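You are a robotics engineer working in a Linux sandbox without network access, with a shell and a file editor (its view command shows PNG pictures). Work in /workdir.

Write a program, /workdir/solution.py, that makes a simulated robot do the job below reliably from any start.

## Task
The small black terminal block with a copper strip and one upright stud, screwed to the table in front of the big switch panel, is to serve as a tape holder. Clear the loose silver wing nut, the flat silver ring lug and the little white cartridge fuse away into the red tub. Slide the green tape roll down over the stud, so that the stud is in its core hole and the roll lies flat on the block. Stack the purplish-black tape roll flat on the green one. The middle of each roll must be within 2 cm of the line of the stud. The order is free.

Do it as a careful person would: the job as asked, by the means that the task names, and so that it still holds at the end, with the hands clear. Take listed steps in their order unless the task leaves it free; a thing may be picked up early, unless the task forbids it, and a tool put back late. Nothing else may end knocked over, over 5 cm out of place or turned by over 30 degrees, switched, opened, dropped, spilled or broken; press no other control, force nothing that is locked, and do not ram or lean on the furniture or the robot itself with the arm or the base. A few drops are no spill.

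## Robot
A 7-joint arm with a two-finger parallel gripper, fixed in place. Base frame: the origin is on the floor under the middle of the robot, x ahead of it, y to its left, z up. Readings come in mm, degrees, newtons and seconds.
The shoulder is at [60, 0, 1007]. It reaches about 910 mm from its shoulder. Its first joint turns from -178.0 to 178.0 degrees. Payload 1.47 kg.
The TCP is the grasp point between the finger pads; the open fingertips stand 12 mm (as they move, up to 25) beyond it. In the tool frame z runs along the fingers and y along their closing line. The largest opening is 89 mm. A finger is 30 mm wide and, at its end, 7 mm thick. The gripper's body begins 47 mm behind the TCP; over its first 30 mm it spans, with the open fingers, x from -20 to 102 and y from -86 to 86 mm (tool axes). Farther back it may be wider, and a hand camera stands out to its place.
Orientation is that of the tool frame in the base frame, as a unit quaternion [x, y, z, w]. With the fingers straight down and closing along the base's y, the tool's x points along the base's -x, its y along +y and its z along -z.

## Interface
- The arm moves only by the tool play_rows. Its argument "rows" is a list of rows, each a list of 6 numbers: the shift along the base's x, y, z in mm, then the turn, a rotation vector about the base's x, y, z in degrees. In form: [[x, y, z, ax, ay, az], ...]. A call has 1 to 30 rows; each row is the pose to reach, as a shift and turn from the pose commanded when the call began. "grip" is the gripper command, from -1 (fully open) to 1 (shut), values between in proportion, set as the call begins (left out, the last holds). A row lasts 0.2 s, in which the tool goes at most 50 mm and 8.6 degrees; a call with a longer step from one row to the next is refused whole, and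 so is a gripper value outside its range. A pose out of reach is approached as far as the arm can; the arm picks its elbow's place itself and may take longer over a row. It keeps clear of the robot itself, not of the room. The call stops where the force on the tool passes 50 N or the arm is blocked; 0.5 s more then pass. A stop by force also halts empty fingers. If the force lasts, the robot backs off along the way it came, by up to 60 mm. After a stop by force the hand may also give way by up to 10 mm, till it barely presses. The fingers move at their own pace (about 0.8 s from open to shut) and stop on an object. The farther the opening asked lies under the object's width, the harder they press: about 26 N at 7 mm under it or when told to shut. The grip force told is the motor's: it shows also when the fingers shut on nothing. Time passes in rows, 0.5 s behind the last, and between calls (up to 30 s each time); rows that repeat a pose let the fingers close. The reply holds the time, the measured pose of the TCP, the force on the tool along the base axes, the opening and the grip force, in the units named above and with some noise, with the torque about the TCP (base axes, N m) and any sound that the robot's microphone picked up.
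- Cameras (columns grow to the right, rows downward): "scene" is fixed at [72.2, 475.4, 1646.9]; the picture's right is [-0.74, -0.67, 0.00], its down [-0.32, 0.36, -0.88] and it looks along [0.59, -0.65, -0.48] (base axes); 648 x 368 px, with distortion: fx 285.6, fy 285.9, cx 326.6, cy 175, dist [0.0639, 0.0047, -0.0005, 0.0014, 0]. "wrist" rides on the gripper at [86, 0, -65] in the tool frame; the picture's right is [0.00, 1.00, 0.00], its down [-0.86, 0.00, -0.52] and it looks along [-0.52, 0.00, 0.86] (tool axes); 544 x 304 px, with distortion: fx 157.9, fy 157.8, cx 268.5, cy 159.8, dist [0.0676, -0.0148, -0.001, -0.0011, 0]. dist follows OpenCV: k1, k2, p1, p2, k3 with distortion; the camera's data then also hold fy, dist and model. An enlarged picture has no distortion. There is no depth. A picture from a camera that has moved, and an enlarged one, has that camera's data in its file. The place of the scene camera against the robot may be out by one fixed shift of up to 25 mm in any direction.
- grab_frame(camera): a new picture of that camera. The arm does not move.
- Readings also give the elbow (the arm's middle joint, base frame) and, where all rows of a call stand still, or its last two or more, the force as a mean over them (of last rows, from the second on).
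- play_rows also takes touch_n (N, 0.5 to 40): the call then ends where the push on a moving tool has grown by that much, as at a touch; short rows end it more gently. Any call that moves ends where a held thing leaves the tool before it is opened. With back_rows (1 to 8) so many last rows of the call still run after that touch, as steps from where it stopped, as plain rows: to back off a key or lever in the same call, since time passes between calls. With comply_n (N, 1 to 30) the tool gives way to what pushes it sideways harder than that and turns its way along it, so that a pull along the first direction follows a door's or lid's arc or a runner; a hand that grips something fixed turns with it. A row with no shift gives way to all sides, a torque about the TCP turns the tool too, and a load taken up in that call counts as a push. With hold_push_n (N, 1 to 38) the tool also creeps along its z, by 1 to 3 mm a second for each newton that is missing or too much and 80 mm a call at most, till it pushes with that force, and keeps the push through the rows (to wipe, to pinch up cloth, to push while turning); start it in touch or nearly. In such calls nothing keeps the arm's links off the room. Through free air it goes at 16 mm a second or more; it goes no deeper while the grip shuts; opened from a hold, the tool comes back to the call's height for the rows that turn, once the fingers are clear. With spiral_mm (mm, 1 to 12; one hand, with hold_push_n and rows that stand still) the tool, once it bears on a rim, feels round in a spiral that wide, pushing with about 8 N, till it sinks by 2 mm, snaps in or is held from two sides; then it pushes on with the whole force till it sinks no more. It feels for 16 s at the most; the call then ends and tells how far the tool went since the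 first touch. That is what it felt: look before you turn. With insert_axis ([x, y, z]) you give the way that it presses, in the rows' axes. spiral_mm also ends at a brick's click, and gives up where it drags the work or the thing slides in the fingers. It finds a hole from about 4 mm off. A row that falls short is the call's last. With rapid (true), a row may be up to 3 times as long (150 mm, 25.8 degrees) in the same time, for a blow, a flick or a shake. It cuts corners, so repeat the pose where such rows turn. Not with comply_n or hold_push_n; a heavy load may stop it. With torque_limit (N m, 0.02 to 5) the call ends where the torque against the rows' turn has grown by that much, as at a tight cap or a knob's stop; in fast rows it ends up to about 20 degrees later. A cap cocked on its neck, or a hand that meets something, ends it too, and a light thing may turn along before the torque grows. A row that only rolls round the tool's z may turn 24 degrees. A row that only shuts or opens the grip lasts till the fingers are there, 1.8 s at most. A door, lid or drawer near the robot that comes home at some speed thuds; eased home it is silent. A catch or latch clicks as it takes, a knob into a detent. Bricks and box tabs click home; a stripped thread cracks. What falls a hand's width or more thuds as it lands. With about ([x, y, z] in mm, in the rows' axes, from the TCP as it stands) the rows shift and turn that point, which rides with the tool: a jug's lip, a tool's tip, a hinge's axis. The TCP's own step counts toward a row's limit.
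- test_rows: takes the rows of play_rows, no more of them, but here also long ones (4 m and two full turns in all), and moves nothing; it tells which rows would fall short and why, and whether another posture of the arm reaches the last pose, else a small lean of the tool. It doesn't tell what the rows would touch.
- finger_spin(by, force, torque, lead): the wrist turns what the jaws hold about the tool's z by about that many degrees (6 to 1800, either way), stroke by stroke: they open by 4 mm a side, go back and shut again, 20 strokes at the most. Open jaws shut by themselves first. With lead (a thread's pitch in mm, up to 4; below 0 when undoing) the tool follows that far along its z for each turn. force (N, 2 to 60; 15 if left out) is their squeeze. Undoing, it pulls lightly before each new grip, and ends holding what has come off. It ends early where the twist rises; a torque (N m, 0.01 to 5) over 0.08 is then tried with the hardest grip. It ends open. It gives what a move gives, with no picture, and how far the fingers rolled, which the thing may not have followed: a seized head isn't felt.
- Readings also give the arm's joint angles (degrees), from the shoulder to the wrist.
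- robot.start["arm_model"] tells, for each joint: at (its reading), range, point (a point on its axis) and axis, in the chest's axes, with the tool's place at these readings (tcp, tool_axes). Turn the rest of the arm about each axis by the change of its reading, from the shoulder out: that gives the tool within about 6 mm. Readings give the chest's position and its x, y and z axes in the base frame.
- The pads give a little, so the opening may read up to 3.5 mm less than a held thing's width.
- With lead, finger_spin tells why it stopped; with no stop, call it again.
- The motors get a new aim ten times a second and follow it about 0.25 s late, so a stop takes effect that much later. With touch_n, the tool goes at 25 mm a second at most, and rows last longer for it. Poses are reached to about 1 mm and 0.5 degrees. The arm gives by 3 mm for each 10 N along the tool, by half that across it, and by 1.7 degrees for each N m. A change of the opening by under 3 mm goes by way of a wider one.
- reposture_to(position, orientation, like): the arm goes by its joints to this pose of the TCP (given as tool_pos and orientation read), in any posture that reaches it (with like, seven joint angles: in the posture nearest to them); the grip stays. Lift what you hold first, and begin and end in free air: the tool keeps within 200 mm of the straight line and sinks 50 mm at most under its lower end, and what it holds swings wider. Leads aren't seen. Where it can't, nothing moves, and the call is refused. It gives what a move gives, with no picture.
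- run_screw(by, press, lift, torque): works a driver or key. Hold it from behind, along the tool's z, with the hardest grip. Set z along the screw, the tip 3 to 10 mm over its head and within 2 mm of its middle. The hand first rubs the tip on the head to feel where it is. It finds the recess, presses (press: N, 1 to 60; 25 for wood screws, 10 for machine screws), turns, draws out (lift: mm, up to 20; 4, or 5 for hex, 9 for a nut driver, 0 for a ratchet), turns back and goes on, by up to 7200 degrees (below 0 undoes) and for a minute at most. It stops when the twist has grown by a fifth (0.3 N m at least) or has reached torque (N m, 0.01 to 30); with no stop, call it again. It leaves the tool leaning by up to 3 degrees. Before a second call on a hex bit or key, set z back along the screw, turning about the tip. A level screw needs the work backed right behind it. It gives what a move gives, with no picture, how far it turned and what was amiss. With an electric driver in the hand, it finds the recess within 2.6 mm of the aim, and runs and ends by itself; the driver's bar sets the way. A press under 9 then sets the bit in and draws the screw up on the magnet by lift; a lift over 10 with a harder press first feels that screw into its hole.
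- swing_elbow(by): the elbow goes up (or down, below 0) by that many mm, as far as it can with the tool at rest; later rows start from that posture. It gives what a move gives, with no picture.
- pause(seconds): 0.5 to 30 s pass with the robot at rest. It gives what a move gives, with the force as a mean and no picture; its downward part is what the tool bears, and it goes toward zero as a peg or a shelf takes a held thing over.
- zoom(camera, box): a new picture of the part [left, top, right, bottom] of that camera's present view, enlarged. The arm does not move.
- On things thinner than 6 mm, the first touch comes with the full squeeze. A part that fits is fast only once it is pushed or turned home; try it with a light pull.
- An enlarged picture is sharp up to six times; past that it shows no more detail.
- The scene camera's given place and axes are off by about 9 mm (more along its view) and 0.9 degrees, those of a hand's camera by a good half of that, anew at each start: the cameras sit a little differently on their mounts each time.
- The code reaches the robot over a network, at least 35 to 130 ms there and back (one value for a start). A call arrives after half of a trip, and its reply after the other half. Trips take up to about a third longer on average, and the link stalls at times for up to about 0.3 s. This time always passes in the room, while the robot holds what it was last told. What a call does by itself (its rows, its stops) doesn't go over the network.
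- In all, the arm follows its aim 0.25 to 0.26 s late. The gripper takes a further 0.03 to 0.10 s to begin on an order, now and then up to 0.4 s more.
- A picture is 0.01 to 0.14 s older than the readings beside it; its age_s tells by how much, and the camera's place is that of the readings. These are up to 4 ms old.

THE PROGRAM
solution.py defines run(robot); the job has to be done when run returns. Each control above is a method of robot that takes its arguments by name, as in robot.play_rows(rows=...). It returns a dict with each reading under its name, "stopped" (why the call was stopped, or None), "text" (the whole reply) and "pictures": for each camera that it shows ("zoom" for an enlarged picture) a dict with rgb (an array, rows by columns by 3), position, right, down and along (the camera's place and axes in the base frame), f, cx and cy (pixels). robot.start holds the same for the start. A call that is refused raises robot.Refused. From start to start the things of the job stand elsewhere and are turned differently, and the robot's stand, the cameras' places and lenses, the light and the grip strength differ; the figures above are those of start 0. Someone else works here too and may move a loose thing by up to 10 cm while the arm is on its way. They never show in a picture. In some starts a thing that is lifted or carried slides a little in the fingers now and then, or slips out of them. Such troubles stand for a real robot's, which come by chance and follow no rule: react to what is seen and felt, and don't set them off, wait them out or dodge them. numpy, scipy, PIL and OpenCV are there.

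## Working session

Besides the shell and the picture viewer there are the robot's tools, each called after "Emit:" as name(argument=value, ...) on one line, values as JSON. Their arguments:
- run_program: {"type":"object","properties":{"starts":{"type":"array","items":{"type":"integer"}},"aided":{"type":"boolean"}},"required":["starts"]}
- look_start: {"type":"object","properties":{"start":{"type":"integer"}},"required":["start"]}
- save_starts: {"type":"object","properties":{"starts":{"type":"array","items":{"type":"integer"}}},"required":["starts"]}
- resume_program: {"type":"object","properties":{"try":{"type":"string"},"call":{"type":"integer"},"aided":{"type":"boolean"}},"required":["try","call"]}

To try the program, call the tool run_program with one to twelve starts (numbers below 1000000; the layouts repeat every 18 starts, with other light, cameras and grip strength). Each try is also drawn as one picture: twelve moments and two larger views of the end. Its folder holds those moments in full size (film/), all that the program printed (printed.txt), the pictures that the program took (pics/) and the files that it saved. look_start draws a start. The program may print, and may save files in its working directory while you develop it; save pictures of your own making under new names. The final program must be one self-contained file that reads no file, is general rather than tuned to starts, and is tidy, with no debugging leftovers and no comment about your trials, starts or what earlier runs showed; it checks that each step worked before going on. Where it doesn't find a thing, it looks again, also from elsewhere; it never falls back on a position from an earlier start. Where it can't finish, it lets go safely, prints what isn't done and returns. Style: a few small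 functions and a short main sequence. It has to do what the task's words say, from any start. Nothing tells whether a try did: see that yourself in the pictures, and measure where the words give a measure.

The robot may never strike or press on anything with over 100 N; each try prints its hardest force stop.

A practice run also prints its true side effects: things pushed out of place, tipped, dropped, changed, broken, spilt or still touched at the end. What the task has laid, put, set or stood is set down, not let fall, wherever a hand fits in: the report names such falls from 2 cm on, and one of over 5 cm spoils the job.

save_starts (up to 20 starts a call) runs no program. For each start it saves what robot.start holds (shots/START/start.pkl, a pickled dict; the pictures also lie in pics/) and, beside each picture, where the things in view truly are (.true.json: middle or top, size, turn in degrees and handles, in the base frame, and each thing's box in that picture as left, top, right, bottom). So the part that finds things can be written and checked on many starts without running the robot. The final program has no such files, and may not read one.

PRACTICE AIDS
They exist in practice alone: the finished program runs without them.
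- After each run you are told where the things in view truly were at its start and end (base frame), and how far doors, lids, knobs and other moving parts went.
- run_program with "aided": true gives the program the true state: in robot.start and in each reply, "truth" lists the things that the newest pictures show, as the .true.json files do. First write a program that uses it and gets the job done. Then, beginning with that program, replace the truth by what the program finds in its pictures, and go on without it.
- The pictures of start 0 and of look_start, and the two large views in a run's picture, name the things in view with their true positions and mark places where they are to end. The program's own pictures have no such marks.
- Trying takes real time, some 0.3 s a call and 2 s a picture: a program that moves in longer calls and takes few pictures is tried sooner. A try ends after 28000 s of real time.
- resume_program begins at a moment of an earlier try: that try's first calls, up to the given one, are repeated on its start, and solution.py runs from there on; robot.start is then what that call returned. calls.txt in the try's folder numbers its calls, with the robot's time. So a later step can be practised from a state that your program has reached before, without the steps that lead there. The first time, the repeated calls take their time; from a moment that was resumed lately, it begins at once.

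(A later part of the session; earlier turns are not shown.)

View /tmp/m.png

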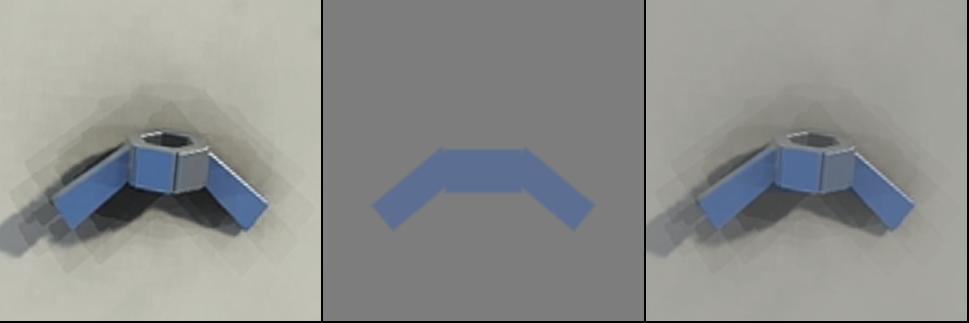

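```bash
cd /workdir; cat dev/main.py
```

```text
"""Clears three loose parts into the red tub and stacks two tape rolls over the terminal stud.

Lengths are in mm and angles in degrees. Everything is found with the wrist camera, by matching
drawings of the things against pictures that are redrawn as seen from straight above.
"""
from collections import namedtuple
from itertools import product

import cv2
import numpy as np
from scipy.optimize import least_squares
from scipy.spatial.transform import Rotation

UP = np.array([0., 0., 1.])
SHOULDER = np.array([60., 0., 1007.])
OPEN = 89.
TABLE_HEIGHT = 940.                     # a first guess, corrected by touch
TABLE_FRONT, TABLE_LEFT = 365., 120.    # how far the table reaches before the block and to its left
PANEL = (115., 78.), (145., 105.)       # the panel's front and its switches: distance behind the block, height
CARRY = 62.                             # height of the fingertips over the table in transit
CLOSE, WIDE = (190., 65.), (340., 185.)     # kinds of picture: the camera's height, and half the span shown
TRIES, ROUNDS = 4, 2


class Setback(Exception):
    """A step went wrong in a way that another try may cure."""


# ---------------------------------------------------------------- the things

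def box(length, width, corner=0., at=0.):
    """Shapes are functions that give the signed distance from their edge."""
    def distance(x, y):
        a, b = abs(x - at) - length / 2 + corner, abs(y) - width / 2 + corner
        return np.hypot(a.clip(0), b.clip(0)) + np.maximum(a, b).clip(None, 0) - corner
    return distance


def disc(diameter, at=0.):
    return box(diameter, diameter, diameter / 2, at)


def hexagon(flats):
    return lambda x, y: np.maximum(abs(x), abs(x) / 2 + abs(y) * .866) - flats / 2


def winged_hub(x, y):
    """The wing nut from the side."""
    wings = box(17, 6.2, at=13)(abs(x) * .77 + y * .64, y * .77 - abs(x) * .64 + 3.8)
    return np.minimum(wings, box(14.4, 8)(x, y - 2))


BARE, SHADE, BLACK, WHITE = (125, 125, 125), (85, 85, 85), (22, 22, 24), (212, 216, 234)
SILVER, CHROME, COPPER, RED = (92, 110, 145), (108, 126, 163), (92, 68, 50), (90, 20, 25)
GREEN, CARD, PURPLE, SOOT = (55, 115, 70), (168, 150, 128), (63, 46, 63), (40, 40, 42)

# Mixes of red, green and blue. Silver looks blue, and so does shade, which a little brightness in the mix cancels.
BRIGHTNESS, BLUENESS, GREENNESS, REDNESS = (1 / 3, 1 / 3, 1 / 3), (-.95, .05, 1.05), (-1, 2, -1), (1, -1, 0)
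HUE, LIGHT, GLEAM = (BLUENESS, GREENNESS), (BRIGHTNESS,), ((0, 0, 1),)

# size: length, width, height; face: height of the drawing; period: turn after which it looks the same;
# sure: least correlation of a true match; tones: what is correlated; drawing: shapes and colours in painting order
Thing = namedtuple('Thing', 'name size face period sure tones drawing')
LUG = Thing('ring lug', (45, 18, 6), 3, 360, .65, (HUE,),
            ((disc(18.4, -13.3), SILVER), (box(19, 9.6, at=3), SILVER), (box(11, 6, at=17), SILVER),
             (disc(9, -13.3), SHADE)))
FUSE = Thing('fuse', (40, 7, 7), 4, 180, .57, (HUE, LIGHT), ((box(39, 6, 1.5), CHROME), (box(22.6, 6), WHITE)))
NUT = Thing('wing nut', (42, 16, 18), 11, 60, .68, (HUE, LIGHT), ((hexagon(14.4), SILVER), (hexagon(8.4), BLACK)))
NUT_ON_SIDE = Thing('wing nut', (42, 20, 16), 6, 360, .62, (HUE,), ((winged_hub, SILVER),))
TUB = Thing('tub', (85, 50, 45), 45, 180, .55, (HUE,), ((box(85, 50, 7), RED),))
BLOCK = Thing('terminal block', (90, 50, 14.5), 12, 180, .55, (HUE, LIGHT),
              ((box(90, 50, 3), BLACK), (box(83, 20), COPPER), (disc(8), SILVER)))
STUD = Thing('stud', (8, 8, 26), 26, 1, .5, (GLEAM,), ((disc(8), WHITE),))
GREEN_ROLL = Thing('green roll', (62, 62, 19), 19, 1, .55, (HUE,),
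                   ((disc(62), GREEN), (disc(40.6), CARD), (disc(34.4), SHADE)))
PURPLE_ROLL = Thing('purple roll', (60, 60, 20), 20, 1, .52, (HUE,), ((disc(60), PURPLE), (disc(35.4), SOOT)))
PARTS, ROLLS = (LUG, FUSE, NUT), (GREEN_ROLL, PURPLE_ROLL)
LOOKS = {NUT: (NUT, NUT_ON_SIDE)}

# Parts are gripped where they are narrow, so that the fingers fit into the tub.
# gap: height of the fingertips over the table; pitches: how the hand may lean; spots: places along the part, with
# their costs; lead: how far the middle of the pads lies past the spot, so that their low corners come to it
Grip = namedtuple('Grip', 'width gap pitches spots lead', defaults=(None, None))
LEANS = -20, -15, 15, 20, 25, 30, 35
GRIPS = {LUG: Grip(6.4, 0, LEANS, {19: 0, 2: 12}, 10), FUSE: Grip(7, 0, LEANS, {0: 0, -10: 1, 10: 1}, 10),
         NUT: Grip(3, 0, LEANS, {-25: 0, 25: 0}, 0), NUT_ON_SIDE: Grip(8, 4, (30, 35), {0: 0}, 12),
         GREEN_ROLL: Grip(62, 3, range(10, 31, 5)), PURPLE_ROLL: Grip(60, 3, range(10, 31, 5))}

# score: by how much the match is better than it has to be; look: the drawing that matched
Place = namedtuple('Place', 'xy angle score look', defaults=(0., 0., None))
Picture = namedtuple('Picture', 'rgb position axes f centre aim half')
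Hold = namedtuple('Hold', 'thing position rotation opening ends')


# ---------------------------------------------------------------- geometry

def direction(angle):
    return np.stack([np.cos(np.radians(angle)), np.sin(np.radians(angle))], -1)


def azimuth(point):
    return np.degrees(np.arctan2(point[..., 1] - SHOULDER[1], point[..., 0] - SHOULDER[0]))


def in_frame(points, place):
    """The x and y of points along and across a thing that lies at that place."""
    offset = points[..., :2] - place.xy
    return offset @ direction(place.angle), offset @ direction(place.angle + 90)


def attitude(heading, pitch=0., roll=0.):
    """Fingers down with the camera towards heading; pitch swings the fingertips that way."""
    angles = np.stack(np.broadcast_arrays(heading, -pitch, 180 + roll), -1)
    return Rotation.from_euler('ZYX', angles, degrees=True)


def heading_of(rotation):
    return rotation.as_euler('ZYX', degrees=True)[..., 0]


def to_polar(position, rotation):
    """A pose as radius, azimuth, height, and its lean and heading against the outward direction."""
    outward = azimuth(position)
    angles = (attitude(outward).inv() * rotation).as_euler('XYZ', degrees=True)
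    return np.r_[np.linalg.norm((position - SHOULDER)[:2]), outward, position[2], angles]


def from_polar(poses):
    positions = np.c_[SHOULDER[:2] + poses[:, :1] * direction(poses[:, 1]), poses[:, 2]]
    return positions, attitude(poses[:, 1]) * Rotation.from_euler('XYZ', poses[:, 3:], degrees=True)


def in_reach(position, rotation):
    """Whether the arm gets its wrist to where this pose of the tool needs it."""
    axis = rotation.apply(UP)
    wrist = position - 247 * axis - SHOULDER
    along = (wrist * axis).sum(-1)
    across = np.linalg.norm(np.cross(wrist, axis), axis=-1)
    return np.hypot(along, across - 76) < 632


# ---------------------------------------------------------------- pictures

def project(picture, mount, points):
    """Pixels of points; mount is the camera's shift and turn from its nominal seat."""
    axes = picture.axes @ Rotation.from_rotvec(mount[3:], degrees=True).as_matrix()
    rays = (points - picture.position - picture.axes @ mount[:3]) @ axes
    return rays[..., :2] / rays[..., 2:] * picture.f + picture.centre


def top_view(picture, mount, place, z, half, pixel):
    """The level z round a place as seen from above, and the x and y of each pixel."""
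    along, across = (np.arange(-round(h / pixel), round(h / pixel) + 1) * pixel for h in half)
    xy = place.xy + along[None, :, None] * direction(place.angle) + across[:, None, None] * direction(place.angle + 90)
    pixels = project(picture, mount, np.dstack([xy, np.full(xy.shape[:2], z)])).astype('f')
    return cv2.remap(picture.rgb, pixels, None, cv2.INTER_LINEAR, borderMode=cv2.BORDER_REPLICATE), xy


def tone(rgb, mix):
    """A mix of log colours, in which light and colour cast are only an offset."""
    return np.log(rgb.astype('f') + 12) @ np.float32(mix)


def draw(thing, angle, pixel, radius, margin):
    """The thing's drawing on bare table, and weights that cover its edges and a margin round them."""
    steps = np.arange(-round(radius / pixel), round(radius / pixel) + 1) * pixel
    x, y = in_frame(np.dstack(np.meshgrid(steps, steps)), Place(0, angle))
    rgb, weights = np.full(x.shape + (3,), BARE, float), 0
    for shape, colour in thing.drawing:
        distance = shape(x, y)
        rgb += np.clip(.5 - distance / max(pixel, .8), 0, 1)[..., None] * (colour - rgb)
        weights = np.maximum(weights, (distance > -7) * (1. * (distance < 0) + (distance < margin)))
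    return rgb, (weights / weights.sum()).astype('f')


def correlation(rgb, drawing, weights, mixes):
    """Weighted normalised correlation in some tones, damped where the picture has far less contrast."""
    def mean(values, kernel):
        return cv2.matchTemplate(values, kernel, cv2.TM_CCORR)
    shared = contrast = spread = 0
    for mix in mixes:
        image, pattern = tone(rgb, mix), tone(drawing, mix)
        pattern -= (pattern * weights).sum()
        shared += mean(image, pattern * weights)
        contrast += (pattern ** 2 * weights).sum()
        spread += (mean(image ** 2, weights) - mean(image, weights) ** 2).clip(0)
    return shared / np.sqrt(contrast * (spread + contrast / 16))


def match(picture, mount, look, support, around, half, pixel, turns):
    """The best few places of a look within half (along, across) of a place, turned from it by one of turns."""
    margin = 2 + look.size[1] / 12
    radius = np.hypot(*look.size[:2]) / 2 + margin
    rgb, xy = top_view(picture, mount, around, support + look.face, np.add(half, radius), pixel)
    scores = []
    for turn in turns:
        drawing, weights = draw(look, turn, pixel, radius, margin)
        scores.append(np.mean([correlation(rgb, drawing, weights, mixes) for mixes in look.tones], 0) - look.sure)
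    best, angles = np.max(scores, 0), around.angle + np.take(turns, np.argmax(scores, 0))
    xy = xy[len(weights) // 2:, len(weights) // 2:]
    peaks = map(tuple, np.argwhere(best == cv2.dilate(best, np.ones((21, 21)))))
    return [Place(xy[peak], angles[peak], best[peak], look) for peak in sorted(peaks, key=lambda at: -best[at])[:8]]


def refine(picture, mount, support, place):
    pixel, turns = (.6, [0]) if place.look in ROLLS else (.35 if place.look.size[1] < 30 else .6, range(-8, 9, 2))
    place = match(picture, mount, place.look, support, place, (3, 3), pixel, turns)[0]
    return along_wings(picture, mount, support, place) if place.look is NUT else place


def along_wings(picture, mount, support, hub):
    """The nut's place turned to that pair of the hub's flats from which two silver lines stick out."""
    def lines(place):
        blue = tone(top_view(picture, mount, place, support + 14, (19, 4), .5)[0], BLUENESS)
        profiles = blue[:, :19].mean(1), blue[:, -19:].mean(1)
        return sum(p[6:11].mean() - max(p[:3].mean(), p[-3:].mean()) for p in profiles)
    return max((hub._replace(angle=hub.angle + turn) for turn in (0, 60, 120)), key=lines)


def changed(floor, earlier):
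    """Whether two maps of the tub's floor differ by a part, whichever way round they lie."""
    return min((abs(floor - other) > .35).sum() for other in (earlier, earlier[::-1, ::-1])) > 250


# ---------------------------------------------------------------- the arm

class Arm:
    """Moves the tool and takes pictures with the camera on it."""

    def __init__(self, robot):
        self.robot, self.reading, self.lens = robot, robot.start, robot.start['pictures']['wrist']
        self.camera_seat = self.rotation.inv().apply(self.lens['position'] - self.position)
        self.camera_axes = self.rotation.inv().as_matrix() @ self.axes(self.lens)
        self.aim = self.position                # the position last commanded, from which rows count
        self.hold = None

    position = property(lambda self: np.array(self.reading['tool_pos']))
    rotation = property(lambda self: Rotation.from_quat(self.reading['orientation']))
    opening = property(lambda self: self.reading['gripper_width'])

    @staticmethod
    def axes(picture):
        return np.column_stack([picture['right'], picture['down'], picture['along']])

    def unwind(self, z):
        """Takes the posture with the camera outwards, in which the wrist can turn far both ways."""
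        heading = float(azimuth(self.position))
        position = [*(SHOULDER[:2] + 380 * direction(heading)), z]
        self.reading = self.robot.reposture_to(position=position, orientation=list(attitude(heading, 20).as_quat()),
                                               like=[heading, 0, 0, 90, 0, 90, 0])
        self.aim = self.position

    def move(self, position, rotation=None, step=40., **guard):
        """Goes to a pose along an arc round the shoulder. A guarded move may end early, at a touch."""
        start = to_polar(self.aim, self.rotation)
        end = to_polar(position, self.rotation if rotation is None else rotation)
        out, swing, up, *turn = abs(end - start)
        way = np.linalg.norm([out, np.radians(swing) * max(start[0], end[0]), up])
        count = int(max(way / step, (swing + np.linalg.norm(turn)) / 7)) + 1
        path = np.vstack([np.linspace(start, end, count + 1)[1:], end])
        for leg in np.array_split(path, len(path) // 26 + 1):
            positions, rotations = from_polar(leg)
            rows = np.hstack([positions - self.aim, (rotations * self.rotation.inv()).as_rotvec(degrees=True)])
            self.reading = self.robot.play_rows(rows=rows.tolist(), **guard)
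            stopped, short = self.reading['stopped'], np.linalg.norm(self.position - positions[-1]) > 3.5 + step / 8
            self.aim = self.position if stopped or short else positions[-1]
            if stopped and guard and 'left the tool' not in stopped:
                return
            if stopped or short:
                raise Setback(stopped or 'a pose is out of reach')

    def feel_down(self, position):
        """Creeps down to a position or a touch before it, and tells how far above the position it ended."""
        self.move(position, step=2.5, touch_n=3)
        return self.position[2] - position[2]

    def grip(self, opening):
        self.reading = self.robot.play_rows(rows=[[0] * 6], grip=float(np.clip(1 - 2 * opening / OPEN, -1, 1)))

    def photograph(self, camera, rotation, target, half):
        """Brings the camera to a place and enlarges what lies within half of the target."""
        if abs((self.reading['elbow'] - SHOULDER)[:2] @ direction(azimuth(self.position) + 90)) > 70:
            self.reading = self.robot.swing_elbow(by=300)
        self.move(camera - rotation.apply(self.camera_seat), rotation)
        centre = self.lens['cx'], self.lens['cy']
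        plan = Picture(None, camera, rotation.as_matrix() @ self.camera_axes, self.lens['f'], centre, None, None)
        forward = half * np.r_[direction(heading_of(rotation)), 0]
        ends = project(plan, np.zeros(6), np.array([target + forward, target - forward]))
< truncated lines 290-367 >
...ng, xy):
        """The exact place of the thing if it lies near xy, else None."""
        for _ in range(3):
            self.picture = self.look(xy, CLOSE)
            place = self.sightings(thing, [self.picture])[0]
            place = self.rate(thing, refine(self.picture, self.mount, self.support(thing, xy), place))
            centred = np.linalg.norm(place.xy - xy) < 12
            if place.score < (0 if centred else -.12):
                return None
            if centred:
                self.places[thing] = place
                return place
            xy = place.xy

    def search(self, thing, pictures):
        """Inspects the likeliest places in the pictures until one holds the thing."""
        likely = []
        for place in self.sightings(thing, pictures):
            if place.score > -.2 and all(np.linalg.norm(place.xy - xy) > 25 for xy in likely):
                likely.append(place.xy)
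        return next(filter(None, (self.inspect(thing, xy) for xy in likely[:6])), None)

    def find(self, thing):
        """Looks where the thing last was, then round about there, then everywhere."""
        last = self.places.get(thing)
        place = last and (self.inspect(thing, last.xy) or self.search(thing, [self.look(last.xy, WIDE)]))
        if not place:
            self.places.pop(thing, None)
        return place or self.search(thing, self.survey())

    def locate(self, thing):
        place = self.find(thing)
        if not place:
            raise Setback(f'the {thing.name} is not to be seen')
        return place

    def tub_floor(self):
        """A map of the tub's floor: 1 where it is bare and red, less where parts lie."""
        tub = self.locate(TUB)
        red = tone(top_view(self.picture, self.mount, tub, self.z + 8, (37, 20), .5)[0], REDNESS)
        return cv2.GaussianBlur(red / np.median(red), None, 1.5)


# ---------------------------------------------------------------- choosing poses of the hand

def fingertips(thing):
    """The middle between the fingertips, in tool axes, when they hold the thing."""
    return (21. if thing in ROLLS else 25.1) * UP


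def finger_points(opening):
    """Points on the fingers, in tool axes from the middle between the fingertips."""
    pad, back = np.linspace(-15, 15, 5), (-8.5, 0, 8.5)
    rows = (pad, 0, 0), (pad, 7, 0), (back, 13, 9), (pad, 7, 34), (back, 13, 34)
    return np.array([(x, side * (opening / 2 + out), -up) for side in (-1, 1) for xs, out, up in rows for x in xs])


def hand_points(opening):
    """The fingers' points with those under the knuckles, the camera and the back of the hand."""
    knuckle = 58 + opening / 3
    corners = (-15, knuckle, 62), (15, knuckle, 62), (75, 45, 86), (102, 45, 86), (-45, 30, 100)
    return np.vstack([finger_points(opening), [(x, side * y, -up) for side in (-1, 1) for x, y, up in corners]])


def turned(rotations, points):
    return np.einsum('nij,pj->npi', rotations.as_matrix(), points)


def crowding(table, points, spared):
    """For each set of points, how deep it reaches into the known things, with a margin."""
    depths = [np.minimum(table.from_block(points)[0] - gap, table.z + height - points[..., 2]) for gap, height in PANEL]
    for thing in table.places.keys() - {spared}:
        top = table.support(thing, table.places[thing].xy) + thing.size[2]
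        depths.append(5 - np.maximum(table.distance(thing, points), points[..., 2] - top))
    return sum(depth.max(1).clip(0) for depth in depths)


def choose(table, thing, tips, rotations, costs, opening):
    """Of several poses of the fingertips, the index of the cheapest that is in reach and clear of other things."""
    positions = tips - rotations.apply(fingertips(thing))
    wrist_turns = abs((heading_of(rotations) - azimuth(tips) + 180) % 360 - 180)
    fits = (wrist_turns < 140) & in_reach(positions, rotations) & in_reach(positions + CARRY * UP, rotations)
    if not fits.any():
        raise Setback(f'the {thing.name} is out of reach')
    points = tips[:, None] + turned(rotations, hand_points(opening))
    costs = costs + .03 * wrist_turns + 5 * crowding(table, points, thing)
    for miss, side in product(table.misses, (-1, 1)):
        fingers = tips + rotations.apply([0, side * opening / 2, 0])
        costs += 12 * np.exp(-np.linalg.norm(fingers - miss, axis=1) / 12)
    return int(np.argmin(np.where(fits, costs, np.inf)))


def part_grasps(grip, place):
    """Places of the fingertips, attitudes, costs and openings for gripping a part at one of its spots."""
    flip, skew, pitch, roll, spot = np.array(list(product(
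        (0, 180), range(-24, 25, 8), grip.pitches, range(-10, 11, 5), grip.spots))).T
    heading = place.angle + flip + skew
    xy = place.xy + spot[:, None] * direction(place.angle) + grip.lead * np.sign(pitch)[:, None] * direction(heading)
    costs = .2 * abs(pitch) + 1.2 * abs(roll) + .5 * abs(skew) + [grip.spots[at] for at in spot]
    return xy, attitude(heading, pitch, roll), costs, grip.width + 11 + .3 * abs(skew)


def roll_grasps(grip, place, stud):
    """The same for a roll, with the hand leaning as far as it must to reach over the stud."""
    heading, pitch = np.array(list(product(range(0, 360, 10), grip.pitches))).T
    at_stud = attitude(azimuth(stud), pitch)
    reaches = in_reach(stud + (CARRY + 8) * UP - at_stud.apply(fingertips(place.look)), at_stud)
    costs = .2 * pitch + np.where(reaches, 0, 1000)
    return np.tile(place.xy, (len(pitch), 1)), attitude(heading, pitch), costs, np.full(len(pitch), 82.)


def plan_hold(table, thing, place):
    """The best way to grip the thing, with its two ends in tool axes from the fingertips."""
    grip, support = GRIPS[place.look], table.support(thing, place.xy)
    stud = np.r_[table.places[BLOCK].xy, table.z]
    xy, rotations, costs, openings = roll_grasps(grip, place, stud) if thing in ROLLS else part_grasps(grip, place)
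    tips = np.c_[xy, support + grip.gap - turned(rotations, finger_points(openings.min()))[..., 2].min(1)]
    best = choose(table, thing, tips, rotations, costs, openings.min())
    rotation = rotations[best]
    ends = np.r_[place.xy, support] + np.outer([-.5, .5], np.r_[thing.size[0] * direction(heading_of(rotation)), 0])
    return Hold(thing, tips[best] - rotation.apply(fingertips(thing)), rotation, openings[best],
                rotation.inv().apply(ends - tips[best]) * [1, 0, 1])


def tub_entry(table, tub, ends, opening):
    """The pose in which fingers and part hang in the middle of the tub, just over what may lie in it."""
    flip, pitch, roll = np.array(list(product((0, 180), range(-20, 36, 5), range(-12, 13, 3)))).T
    rotations = attitude(tub.angle + flip, pitch, roll)
    points = turned(rotations, np.vstack([ends, finger_points(opening)]))
    along, across = in_frame(points, Place(0, tub.angle))
    room = np.minimum(38 - np.ptp(along, axis=1) / 2, 21 - np.ptp(across, axis=1) / 2)
    xy = tub.xy - sum((span.max(1) + span.min(1))[:, None] / 2 * direction(tub.angle + turn)
                      for span, turn in ((along, 0), (across, 90)))
    tips = np.c_[xy, table.z + 12 - points[..., 2].min(1)]
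    costs = 4 * (4 - room).clip(0) + .3 * np.ptp(points[:, :2, 2], axis=1) + .3 * abs(roll)
    best = choose(table, TUB, tips, rotations, costs, opening)
    return tips[best] - rotations[best].apply(fingertips(TUB)), rotations[best]


# ---------------------------------------------------------------- the steps

def feel_height(table):
    """Finds the table's height by a light touch on the block's copper strip."""
    arm, block = table.arm, table.locate(BLOCK)
    outward = block.angle - 90 * np.sign(in_frame(SHOULDER, block)[1])
    rotation, spot = attitude(outward, 20), block.xy + 22 * direction(block.angle) - 4 * direction(outward)
    position = np.r_[spot, table.z + BLOCK.size[2]] - rotation.apply(fingertips(BLOCK) - [15, 0, 0])
    arm.move(position + 50 * UP, rotation)
    arm.grip(0)
    height = arm.feel_down(position - 15 * UP)
    arm.move(position + 50 * UP)
    arm.grip(OPEN)
    if height < 2:
        raise Setback('the fingers did not meet the block')
    table.z += height - 15


def calibrate(table):
    """Finds the camera's true seat and the stud's place from four views of the stud's top."""
    block = table.places[BLOCK]
    z, outward, views = table.z + STUD.face, azimuth(block.xy), []
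    for turn, back, height, lean in ((0, 0, 200, 20), (80, 80, 200, 20), (0, 150, 220, 35), (-80, 80, 200, 20)):
        rotation = attitude(outward, lean) * Rotation.from_euler('z', -turn, degrees=True)
        camera = np.r_[block.xy - back * direction(outward), table.z + height]
        picture = table.arm.photograph(camera, rotation, np.r_[block.xy, z], 50)
        seen = match(picture, np.zeros(6), STUD, table.z, block, (16, 16), .25, [0])[0]
        views.append((picture, project(picture, np.zeros(6), np.r_[seen.xy, z])))

    def misfit(x):
        errors = [(project(picture, x[:6], np.r_[x[6:], z]) - pixel) / picture.f for picture, pixel in views]
        return np.r_[np.ravel(errors) / .0015, x[:3] / 4, x[3:6] / .35]
    fit = least_squares(misfit, np.r_[np.zeros(6), block.xy])
    if abs(fit.fun).max() > 5:
        raise Setback('the views of the stud disagree')
    table.mount, table.places[BLOCK] = fit.x[:6], block._replace(xy=fit.x[6:])


def explore(table):
    """Finds the block exactly and the other things roughly."""
    table.arm.unwind(table.z + 240)
    table.places.clear()
    pictures = table.survey()
    table.places[BLOCK] = table.sightings(BLOCK, pictures)[0]
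    feel_height(table)
    calibrate(table)
    for thing in (TUB, *ROLLS, *PARTS):
        table.places[thing] = table.sightings(thing, pictures)[0]


def pick_up(table, thing):
    """Grips the thing and lifts it. For flat parts the fingertips go down until they touch the table."""
    arm, place = table.arm, table.locate(thing)
    grip, hold = GRIPS[place.look], plan_hold(table, thing, place)
    arm.move(hold.position + CARRY * UP, hold.rotation)
    arm.grip(hold.opening)
    arm.feel_down(hold.position - (0 if grip.gap else 5) * UP)
    blocked = arm.position[2] > hold.position[2] + 4
    if not blocked:
        arm.grip(0)
    if blocked or not .6 * grip.width < arm.opening < grip.width + 5:
        fingers = fingertips(thing) + np.outer([-.5, .5], [0, hold.opening, 0])
        table.misses += list(hold.position + hold.rotation.apply(fingers))
        arm.grip(hold.opening)
        raise Setback(f'the fingers did not get hold of the {thing.name}')
    arm.hold = hold._replace(position=arm.position)
    arm.move(hold.position + CARRY * UP, step=12)
    return arm.hold


def rise(table):
    position = table.arm.position
    table.arm.move(np.r_[position[:2], max(position[2], table.z + CARRY + 35)], step=15)


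def let_go(table, opening):
    """Notes where the held thing is left, opens the fingers that far and draws them up."""
    arm, position = table.arm, table.arm.position
    if arm.hold:
        table.places[arm.hold.thing] = Place((position + arm.rotation.apply(fingertips(arm.hold.thing)))[:2])
        arm.hold = None
    arm.grip(opening)
    rise(table)
    arm.grip(OPEN)
    if arm.opening < OPEN / 2 and opening > 0:      # the tub has come up on the fingers
        arm.feel_down(position)
        let_go(table, opening - 4)


def recover(table):
    """Frees the hand after a setback. What it still holds is set down where it came from."""
    arm, hold = table.arm, table.arm.hold
    if hold and arm.opening > 1:
        rise(table)
        arm.move(hold.position + CARRY * UP, hold.rotation)
        arm.feel_down(hold.position)
        let_go(table, hold.opening)
    else:
        let_go(table, arm.opening)


def stow(table, part):
    """Sets a part down in the tub, unless it has slipped into it on an earlier try."""
    arm, floor = table.arm, table.tub_floor()
    if changed(floor, table.floors.get(part, floor)) and not table.find(part):
        return
    hold = pick_up(table, part)
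    table.floors[part] = floor
    opening = max(arm.opening + 3.3, 11)
    position, rotation = tub_entry(table, table.locate(TUB), hold.ends, opening)
    arm.move(position + (CARRY - 10) * UP, rotation)
    if arm.feel_down(position) > 11:
        raise Setback(f'the {part.name} did not go down into the tub')
    let_go(table, opening)
    if not changed(table.tub_floor(), floor):
        raise Setback(f'the {part.name} does not show in the tub')
    del table.places[part]


def on_block(table, roll):
    return roll in table.places and table.distance(BLOCK, table.places[roll].xy) < 0


def seated(table, roll):
    """Whether the roll is seen with its middle on the line of the stud."""
    stud = table.places[BLOCK].xy
    place = on_block(table, roll) and table.inspect(roll, stud)
    return place and np.linalg.norm(place.xy - stud) < 7


def stack(table, roll):
    """Sets a roll down flat on the line of the stud: the green one on the block, the purple one on the green."""
    if any(seated(table, top) for top in ROLLS[ROLLS.index(roll):]):
        return
    if roll is PURPLE_ROLL and not on_block(table, roll):
        stack(table, GREEN_ROLL)
    arm, stud, hold = table.arm, table.places[BLOCK].xy, pick_up(table, roll)
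    rotation = Rotation.from_euler('z', azimuth(stud) - heading_of(hold.rotation), degrees=True) * hold.rotation
    lift = table.support(roll, stud) - table.support(roll, table.places[roll].xy)
    position = np.r_[stud - rotation.apply(fingertips(roll))[:2], hold.position[2] + lift]
    arm.move(np.r_[position[:2], arm.position[2]], rotation)
    if not 1 < arm.feel_down(position - 8 * UP) < 26:
        raise Setback(f'the {roll.name} did not come down on its seat')
    let_go(table, hold.opening)
    if not seated(table, roll):
        raise Setback(f'the {roll.name} is off the line of the stud')


def withdraw(table):
    """Leaves the hand high over the tub."""
    table.look(table.locate(TUB).xy, WIDE)


def attempt(table, step, *arguments):
    try:
        step(table, *arguments)
        return True
    except (Setback, table.arm.robot.Refused) as setback:
        print('Setback:', setback)
        return False


def persist(table, step, *arguments):
    """Tries a step until it works, with the hand freed after each setback. False if it never does."""
    for _ in range(TRIES):
        if attempt(table, step, *arguments):
            return True
        for _ in range(TRIES):
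            if attempt(table, recover):
                break
    return False


def run(robot):
    table = Table(Arm(robot))
    jobs = [(stow, part) for part in PARTS] + [(stack, roll) for roll in ROLLS]
    if persist(table, explore):
        for _ in range(ROUNDS):
            jobs = [job for job in jobs if not persist(table, *job)]
        attempt(table, withdraw)
    for step, thing in jobs:
        print(f'Not done: {step.__name__} the {thing.name}')
```

```bash
cd /workdir; cat dev/hooks.py; echo ------; cat dev/t_drop.py; echo ------; cat dev/summ.py; echo -----; cat dev/off.py; echo ----; cat dev/pv.py
```

```text
# ======== development hooks
import pickle, time, traceback
np.set_printoptions(precision=1, suppress=True, linewidth=200)
TN = {'ring lug': 'ring lug', 'fuse': 'cartridge fuse', 'wing nut': 'wing nut', 'tub': 'dead cell tub', 'terminal block': 'terminal post', 'green roll': 'insulating tape', 'purple roll': 'tape roll'}
wrap = lambda a: (a + 180) % 360 - 180
def sc(p): return p.score + (p.look.sure if p.look else 0)
LOG, TRUTH, LINES = [], {}, []
def say(*a): LINES.append(' '.join(str(x) for x in a))
class Spy:
    def __init__(s, r): s.r, s.start, s.Refused, s.n = r, r.start, r.Refused, 0
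    def __getattr__(s, name):
        def call(**k):
            out = getattr(s.r, name)(**k); s.n += 1
            for t in out.get('truth', []): TRUTH[t['name']] = t
            s.truth = out.get('truth')
            if out.get('stopped') and 'by as much as was asked' not in out['stopped']: say('   !! call', s.n, out['stopped'][:80], out.get('tool_pos'))
            snd = [l for l in out.get('text', '').split('\n') if 'sound' in l or 'hear' in l]
            if snd: say('   ~~ call', s.n, snd)
            return out
        return call
def hook(owner, name, after):
    f = owner[name] if isinstance(owner, dict) else getattr(owner, name)
    def g(*a, **k):
        r = f(*a, **k); after(r, *a, **k); return r
    owner.__setitem__(name, g) if isinstance(owner, dict) else setattr(owner, name, g)
def err(th, p):
    t = TRUTH.get(TN[th.name])
    if not t or p is None: return ''
    per = 180 if th is NUT else th.period
    return 'err %s %.0f z%s tilt%s' % (p.xy - t['centre'][:2], wrap((p.angle - t['yaw'] - 90 * (th is TUB)) * 360 / per) * per / 360, t['centre'][2], t.get('tilt'))
hook(Arm, 'photograph', lambda r, a, *x: LOG.append(dict(pic=r._asdict(), truth=a.robot.truth, call=a.robot.n, w=a.opening)))
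def _ins(r, t, th, xy):
    LOG[-1].update(thing=th.name, place=r and (sc(r), r.xy, r.angle), mount=t.mount, z=t.z)
    say('  [%d p%d] inspect' % (t.arm.robot.n, len(LOG) - 1), th.name, xy, '->', r and ('%.2f' % sc(r), str(r.xy), round(float(r.angle))), err(th, r), 'SIDE' * bool(r and r.look is NUT_ON_SIDE))
hook(Table, 'inspect', _ins)
hook(globals(), 'calibrate', lambda r, t: say('calib', t.mount, 'z %.1f' % t.z, err(BLOCK, t.places[BLOCK])))
def _sg(r, t, th, ps):
    if ps[0].half > 100:
        o = next((p for p in r if np.linalg.norm(p.xy - r[0].xy) > 30), r[-1])
        say('  sight', len(ps), th.name, '%.2f' % sc(r[0]), r[0].xy, err(th, r[0]), 'next %.2f' % sc(o), o.xy)
hook(Table, 'sightings', _sg)
hook(Table, 'tub_floor', lambda r, t: LOG[-1].update(contents=0))
hook(globals(), 'changed', lambda r, f, e: say('  changed', min((abs(f - o) > .35).sum() for o in (e, e[::-1, ::-1]))))
hook(Arm, 'feel_down', lambda r, a, p: say('  [%d] feel %.1f' % (a.robot.n, r), a.position - p, 'w', a.opening))
hook(Arm, 'grip', lambda r, a, w: w == 0 and say('  shut', a.opening, a.reading['grip_force'], a.position))
hook(globals(), 'choose', lambda r, t, th, tips, rot, costs, o: say('  choose', th.name, tips[r], 'hpr', rot[r].as_euler('ZYX', degrees=True) * [1, -1, 1], 'az %.0f' % azimuth(tips[r]), 'cost %.1f' % costs[r], 'crowd %.1f' % crowding(t, (tips[r] + rot[r].apply(hand_points(o)))[None], th)[0]))
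def _ex(r, t):
    if not EXTRA: return
    b = t.places[BLOCK]; side = np.sign(in_frame(SHOULDER, b)[1])
    for behind, left in ((0, -180), (0, -320)):
        xy = b.xy + side * left * direction(b.angle) - side * behind * direction(b.angle + 90)
        pic = t.look(xy, CLOSE); LOG[-1].update(tray=1)
        say('  tray', *['%s %.2f' % (th.name, sc(t.rate(th, refine(pic, t.mount, t.z, t.sightings(th, [pic])[0])))) for th in (LUG, FUSE, NUT, GREEN_ROLL, PURPLE_ROLL)])
EXTRA = False
hook(globals(), 'explore', _ex)
ERR = []
hook(Arm, 'move', lambda r, a, p, *x, **k: ERR.append(np.r_[a.position - p, a.reading['joint angles'], a.reading['elbow'][2], bool(k.get('touch_n'))]))
_run, _print = run, print
def print(*a): say(*a); _print(*a)
def run(robot):
    t0 = time.process_time()
    try: _run(Spy(robot))
    except Exception: print(traceback.format_exc())
    say('END', [(k, TRUTH[k]['centre'], TRUTH[k].get('tilt')) for k in TN.values() if k in TRUTH])
    e = np.array(ERR); say('move err rms', np.sqrt((e[e[:, -1] == 0, :3] ** 2).mean(0)), 'joints', e[:, 3:11].min(0), e[:, 3:11].max(0))
    say('cpu %.0f' % (time.process_time() - t0))
    open('trace.txt', 'w').write('\n'.join(LINES) + '\n'); pickle.dump(LOG, open('log.pkl', 'wb'))
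------

EXTRA = False
def _run(robot):
    table = Table(Arm(robot)); table.explore(); arm = table.arm
    rng = np.random.default_rng(int(table.mount[0]*100) % 1000)
    home = table.places[NUT].xy
    for k in range(5):
        try:
            pick_up(table, NUT)
        except Setback as e:
            print(e); break
        arm.move(np.r_[home, arm.position[2]])
        rows = np.outer(np.arange(1, 5), np.r_[direction(rng.uniform(0, 360)) * rng.choice([0, 10, 25]), 0, 0, 0, 0])
        r = robot.play_rows(rows=rows.tolist(), grip=.8); arm.reading = r; arm.aim = arm.aim + rows[-1, :3]
        let_go(table, 20)
        table.look(table.places[NUT].xy, WIDE, 185); t = TRUTH['wing nut']; LOG[-1].update(drop=k)
        table.look(np.array(t['centre'][:2]), CLOSE, 65); LOG[-1].update(drop=k, mount=table.mount, z=table.z); t = TRUTH['wing nut']
        print('drop', k, t['centre'], t['yaw'], t['tilt'], t['size'])
        if t['tilt'] > 10: break
------
import sys,re,glob
for d in sys.argv[1:]:
    T=open(d+'/trace.txt').read().split('\n'); print('==',d.split('/')[-1])
    sc={};er={};si=[];ch=[];gr=[]
    for l in T:
        m=re.search(r"inspect ([a-z ]+) \[.*-> \('([\d.]+)'.*?\)(?: err \[ *(\S+) +(\S+) *\] (\S+))?",l)
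        if m:
            sc[m[1]]=min(sc.get(m[1],9),float(m[2]))
            if m[3]: er[m[1]]=max(er.get(m[1],0),round((float(m[3])**2+float(m[4])**2)**.5,1))
            if m[5] and abs(float(m[5]))>4: print('   ANGLE',l)
        m=re.search(r"sight 14 ([a-z ]+) ([\d.]+) .*next ([\d.]+)",l)
        if m and len(si)<7: si.append('%s %s/%s'%(m[1].split()[-1][:4] if 'roll' not in m[1] else m[1][:4],m[2][1:],m[3][1:]))
        if 'changed' in l: ch.append(l.split()[-1])
        m=re.search(r"choose ([a-z ]+) .*hpr \[ *(\S+) +(\S+) +(\S+) *\] az (\S+) cost (\S+) crowd (\S+)",l)
        if m: gr.append('%s(%d,%d,%d%s)'%(m[1][:4],(float(m[2])-float(m[5])+180)%360-180,round(float(m[3])),round(float(m[4])%360-180),'' if m[7]=='0.0' else ' c'+m[7]))
        if re.search('Setback|!!|~~|Not done|Error|-> None',l): print('  ',l.strip()[:170])
        if l.startswith('  tray') or l.startswith('calib') or l.startswith('move err'): print('  ',l)
    print('   sight',*si); print('   close',*['%s %.2f/%s'%(k[:6],v,er.get(k,'')) for k,v in sc.items()]); print('   changed',*ch,'|',*gr)
-----
import sys,pickle,glob,numpy as np,importlib
sys.path.insert(0,'/workdir')
import main as M
from mont import mont
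np.set_printoptions(precision=2,suppress=True,linewidth=200)
TN = {'ring lug': 'ring lug', 'fuse': 'cartridge fuse', 'wing nut': 'wing nut', 'tub': 'dead cell tub', 'terminal block': 'terminal post', 'green roll': 'insulating tape', 'purple roll': 'tape roll'}
THINGS=[M.BLOCK,M.TUB,M.GREEN_ROLL,M.PURPLE_ROLL,M.LUG,M.FUSE,M.NUT]
def load(d):
    L=pickle.load(open(d+'/log.pkl','rb'))
    k=next(i for i,l in enumerate(L) if l.get('thing')=='terminal block')
    S=L[k-14:k]; T={}
    for l in S:
        for t in l['truth'] or []: T[t['name']]=t
    l=next(l for l in L[k+5:] if 'mount' in l)
    t=M.Table(None); t.mount,t.z=l['mount'],l['z']
    return t,[M.Picture(**s['pic']) for s in S],T,L
def true(T,th):
    t=T[TN[th.name]]; return M.Place(np.array(t['centre'][:2]),t['yaw']+90*(th is M.TUB),1,th)
def old():
    E=pickle.load(open('/workdir/dev/E.pkl','rb')); out=[]
    for f,(e,sh) in E.items():
        D=pickle.load(open(f if f.startswith('/') else '/workdir/dev/'+f,'rb')); t=M.Table(None); t.mount=e; T=D['truth']
        def pic(l,aim,half):
            p=l['pic']; return M.Picture(p['rgb'],p['position']-sh,np.array([p['right'],p['down'],p['along']]).T,p['f'],np.array([p['cx'],p['cy']]),np.array(aim[:2],float),half)
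        C={th:[pic(l,T[l['tag']]['centre'],65) for l in D['log'] if l['tag']==TN[th.name]] for th in THINGS}
        out.append((f.split('/')[-2],t,C,T))
    return out
def new(pat='/workdir/runs/0*_start*/trace.txt'):
    out=[]
    for f in sorted(glob.glob(pat)):
        d=f[:-10]
        if int(d.split('/')[-1][:3])<11: continue
        try: t,P,T,L=load(d)
        except Exception: continue
        if len(P)<14 or any(TN[th.name] not in T for th in THINGS): continue
        C={}
        for th in THINGS:
            C[th]=[]
            for l in L:
                tt={x['name']:x for x in l['truth'] or []}.get(TN[th.name])
                if l.get('thing')==th.name and tt and l['pic']['half']<100 and np.linalg.norm(np.subtract(tt['centre'][:2],T[TN[th.name]]['centre'][:2]))<2 and np.linalg.norm(l['pic']['aim']-tt['centre'][:2])<30: C[th].append(M.Picture(**l['pic']))
        C['tray']=[M.Picture(**l['pic']) for l in L if l.get('tray')]
        out.append((d.split('/')[-1],t,C,T,P))
    return out
def inview(pic,xy):
    a,b=M.in_frame(xy,M.Place(pic.aim,M.azimuth(pic.aim))); return abs(a)<.9*pic.half and abs(b)<1.4*pic.half
----
import sys,pickle;sys.path.insert(0,'/workdir')
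from mont import mont
L=pickle.load(open(sys.argv[1]+'/log.pkl','rb')); ids=[int(a) for a in sys.argv[4:]]
mont([L[i]['pic']['rgb'][...,::-1].copy() for i in ids],int(sys.argv[2]),float(sys.argv[3]),labels=['%d %s'%(i,L[i].get('thing','')) for i in ids])
```

```bash
cd /workdir; sed -n 278,372p dev/main.py
```

```text
        self.reading = self.robot.play_rows(rows=[[0] * 6], grip=float(np.clip(1 - 2 * opening / OPEN, -1, 1)))

    def photograph(self, camera, rotation, target, half):
        """Brings the camera to a place and enlarges what lies within half of the target."""
        if abs((self.reading['elbow'] - SHOULDER)[:2] @ direction(azimuth(self.position) + 90)) > 70:
            self.reading = self.robot.swing_elbow(by=300)
        self.move(camera - rotation.apply(self.camera_seat), rotation)
        centre = self.lens['cx'], self.lens['cy']
        plan = Picture(None, camera, rotation.as_matrix() @ self.camera_axes, self.lens['f'], centre, None, None)
        forward = half * np.r_[direction(heading_of(rotation)), 0]
        ends = project(plan, np.zeros(6), np.array([target + forward, target - forward]))
        middle, size = ends.mean(0), np.ptp(ends[:, 1]) / 2
        frame = np.clip([middle - size, middle + size], 0, self.lens['rgb'].shape[1::-1])
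        shot = self.robot.zoom(camera='wrist', box=frame.ravel().tolist())['pictures']['zoom']
        seat = self.axes(shot) @ self.camera_axes.T @ self.camera_seat
        return Picture(shot['rgb'], self.position + seat, self.axes(shot), shot['f'], (shot['cx'], shot['cy']),
                       target[:2], half)


# ---------------------------------------------------------------- finding things

class Table:
    """The table's height, the places of the things on it, and the ways to find them."""

    def __init__(self, arm):
        self.arm, self.z, self.mount = arm, TABLE_HEIGHT, np.zeros(6)
        self.places = {}
        self.picture, self.surveys = None, 0    # the last close picture; how many surveys were made
        self.floors = {}                        # the tub's floor before each part was brought
        self.misses = []                        # where fingers came down and got no hold

    def distance(self, thing, points):
        """How far points lie outside a thing's outline."""
        length, width, _ = thing.size
        return box(length, width, width / 2 if thing in ROLLS else 3)(*in_frame(points, self.places[thing]))

    def from_block(self, points):
        """How far points lie behind the block, and how far to its left, as seen from the robot."""
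        along, across = in_frame(points, self.places[BLOCK])
        side = np.sign(in_frame(SHOULDER, self.places[BLOCK])[1])
        return -side * across, side * along

    def covers(self, xy):
        """Whether xy is in reach and on the part of the table before the panel."""
        behind, left = self.from_block(xy) if BLOCK in self.places else (0, 0)
        return np.linalg.norm(xy - SHOULDER[:2]) < 860 and -TABLE_FRONT < behind < PANEL[0][0] and left < TABLE_LEFT

    def support(self, thing, xy):
        """The height of what the thing rests on when it is at xy."""
        below = [other for other in (BLOCK, GREEN_ROLL) if other in self.places and thing not in (other, BLOCK)]
        return self.z + sum(other.size[2] for other in below if self.distance(other, xy) < 0)

    def look(self, xy, kind):
        """A picture from straight above xy, or from as near there as the arm reaches."""
        camera = np.r_[xy, self.z + kind[0]]
        for pitch in range(20, 50, 5):
            rotation = attitude(azimuth(xy), pitch)
            if in_reach(camera - rotation.apply(self.arm.camera_seat), rotation):
                break
        else:
            camera[:2] -= 80 * direction(azimuth(xy))
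        return self.arm.photograph(camera, rotation, np.r_[xy, self.z], kind[1])

    def survey(self):
        """Pictures of all that is in reach. Every other time they are taken from places in between."""
        self.surveys += 1
        span, near, far = (96, 410, 670) if self.surveys % 2 else (81, 450, 630)
        fan = np.linspace(-span, span, 7) * (-1 if azimuth(self.arm.position) > 0 else 1)
        stations = [(near, angle) for angle in fan] + [(far, angle) for angle in fan[::-1]]
        return [self.look(SHOULDER[:2] + radius * direction(angle), WIDE) for radius, angle in stations]

    def rate(self, thing, place):
        """The place with its score lowered where a look-alike is likelier than the thing."""
        within = [other for other in self.places if other is not thing and self.distance(other, place.xy) < 0]
        if not self.covers(place.xy) or thing in PARTS and TUB in within:
            return place._replace(score=-1)
        return place._replace(score=place.score - .2) if thing in PARTS and within else place

    def sightings(self, thing, pictures):
        """Rough places where the thing may be, the likeliest first."""
        found = []
        for picture, look in product(pictures, LOOKS.get(thing, [thing])):
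            support = self.support(thing, picture.aim) if picture.half == CLOSE[1] else self.z
            found += match(picture, self.mount, look, support, Place(picture.aim, azimuth(picture.aim)),
                           np.multiply((.9, 1.4), picture.half), 1.25 if thing in PARTS else 2.5,
                           range(0, look.period, 10))
        return sorted((self.rate(thing, place) for place in found), key=lambda place: -place.score)

    def inspect(self, thing, xy):
        """The exact place of the thing if it lies near xy, else None."""
        for _ in range(3):
            self.picture = self.look(xy, CLOSE)
            place = self.sightings(thing, [self.picture])[0]
            place = self.rate(thing, refine(self.picture, self.mount, self.support(thing, xy), place))
            centred = np.linalg.norm(place.xy - xy) < 12
```

```bash
cd /workdir/dev; cat main.py hooks.py > ../solution.py; python3 -c "import sys; sys.path.insert(0,'..'); import solution"; ls ../runs | tail -20
```

```text
015_start22
015_start28
015_start3
015_start32
015_start34
015_start35
016_start22
017_start2
018_start2
019_start2
020_start22
020_start26
020_start27
020_start29
020_start30
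020_start31
020_start33
021_start36
021_start37
021_start41
```

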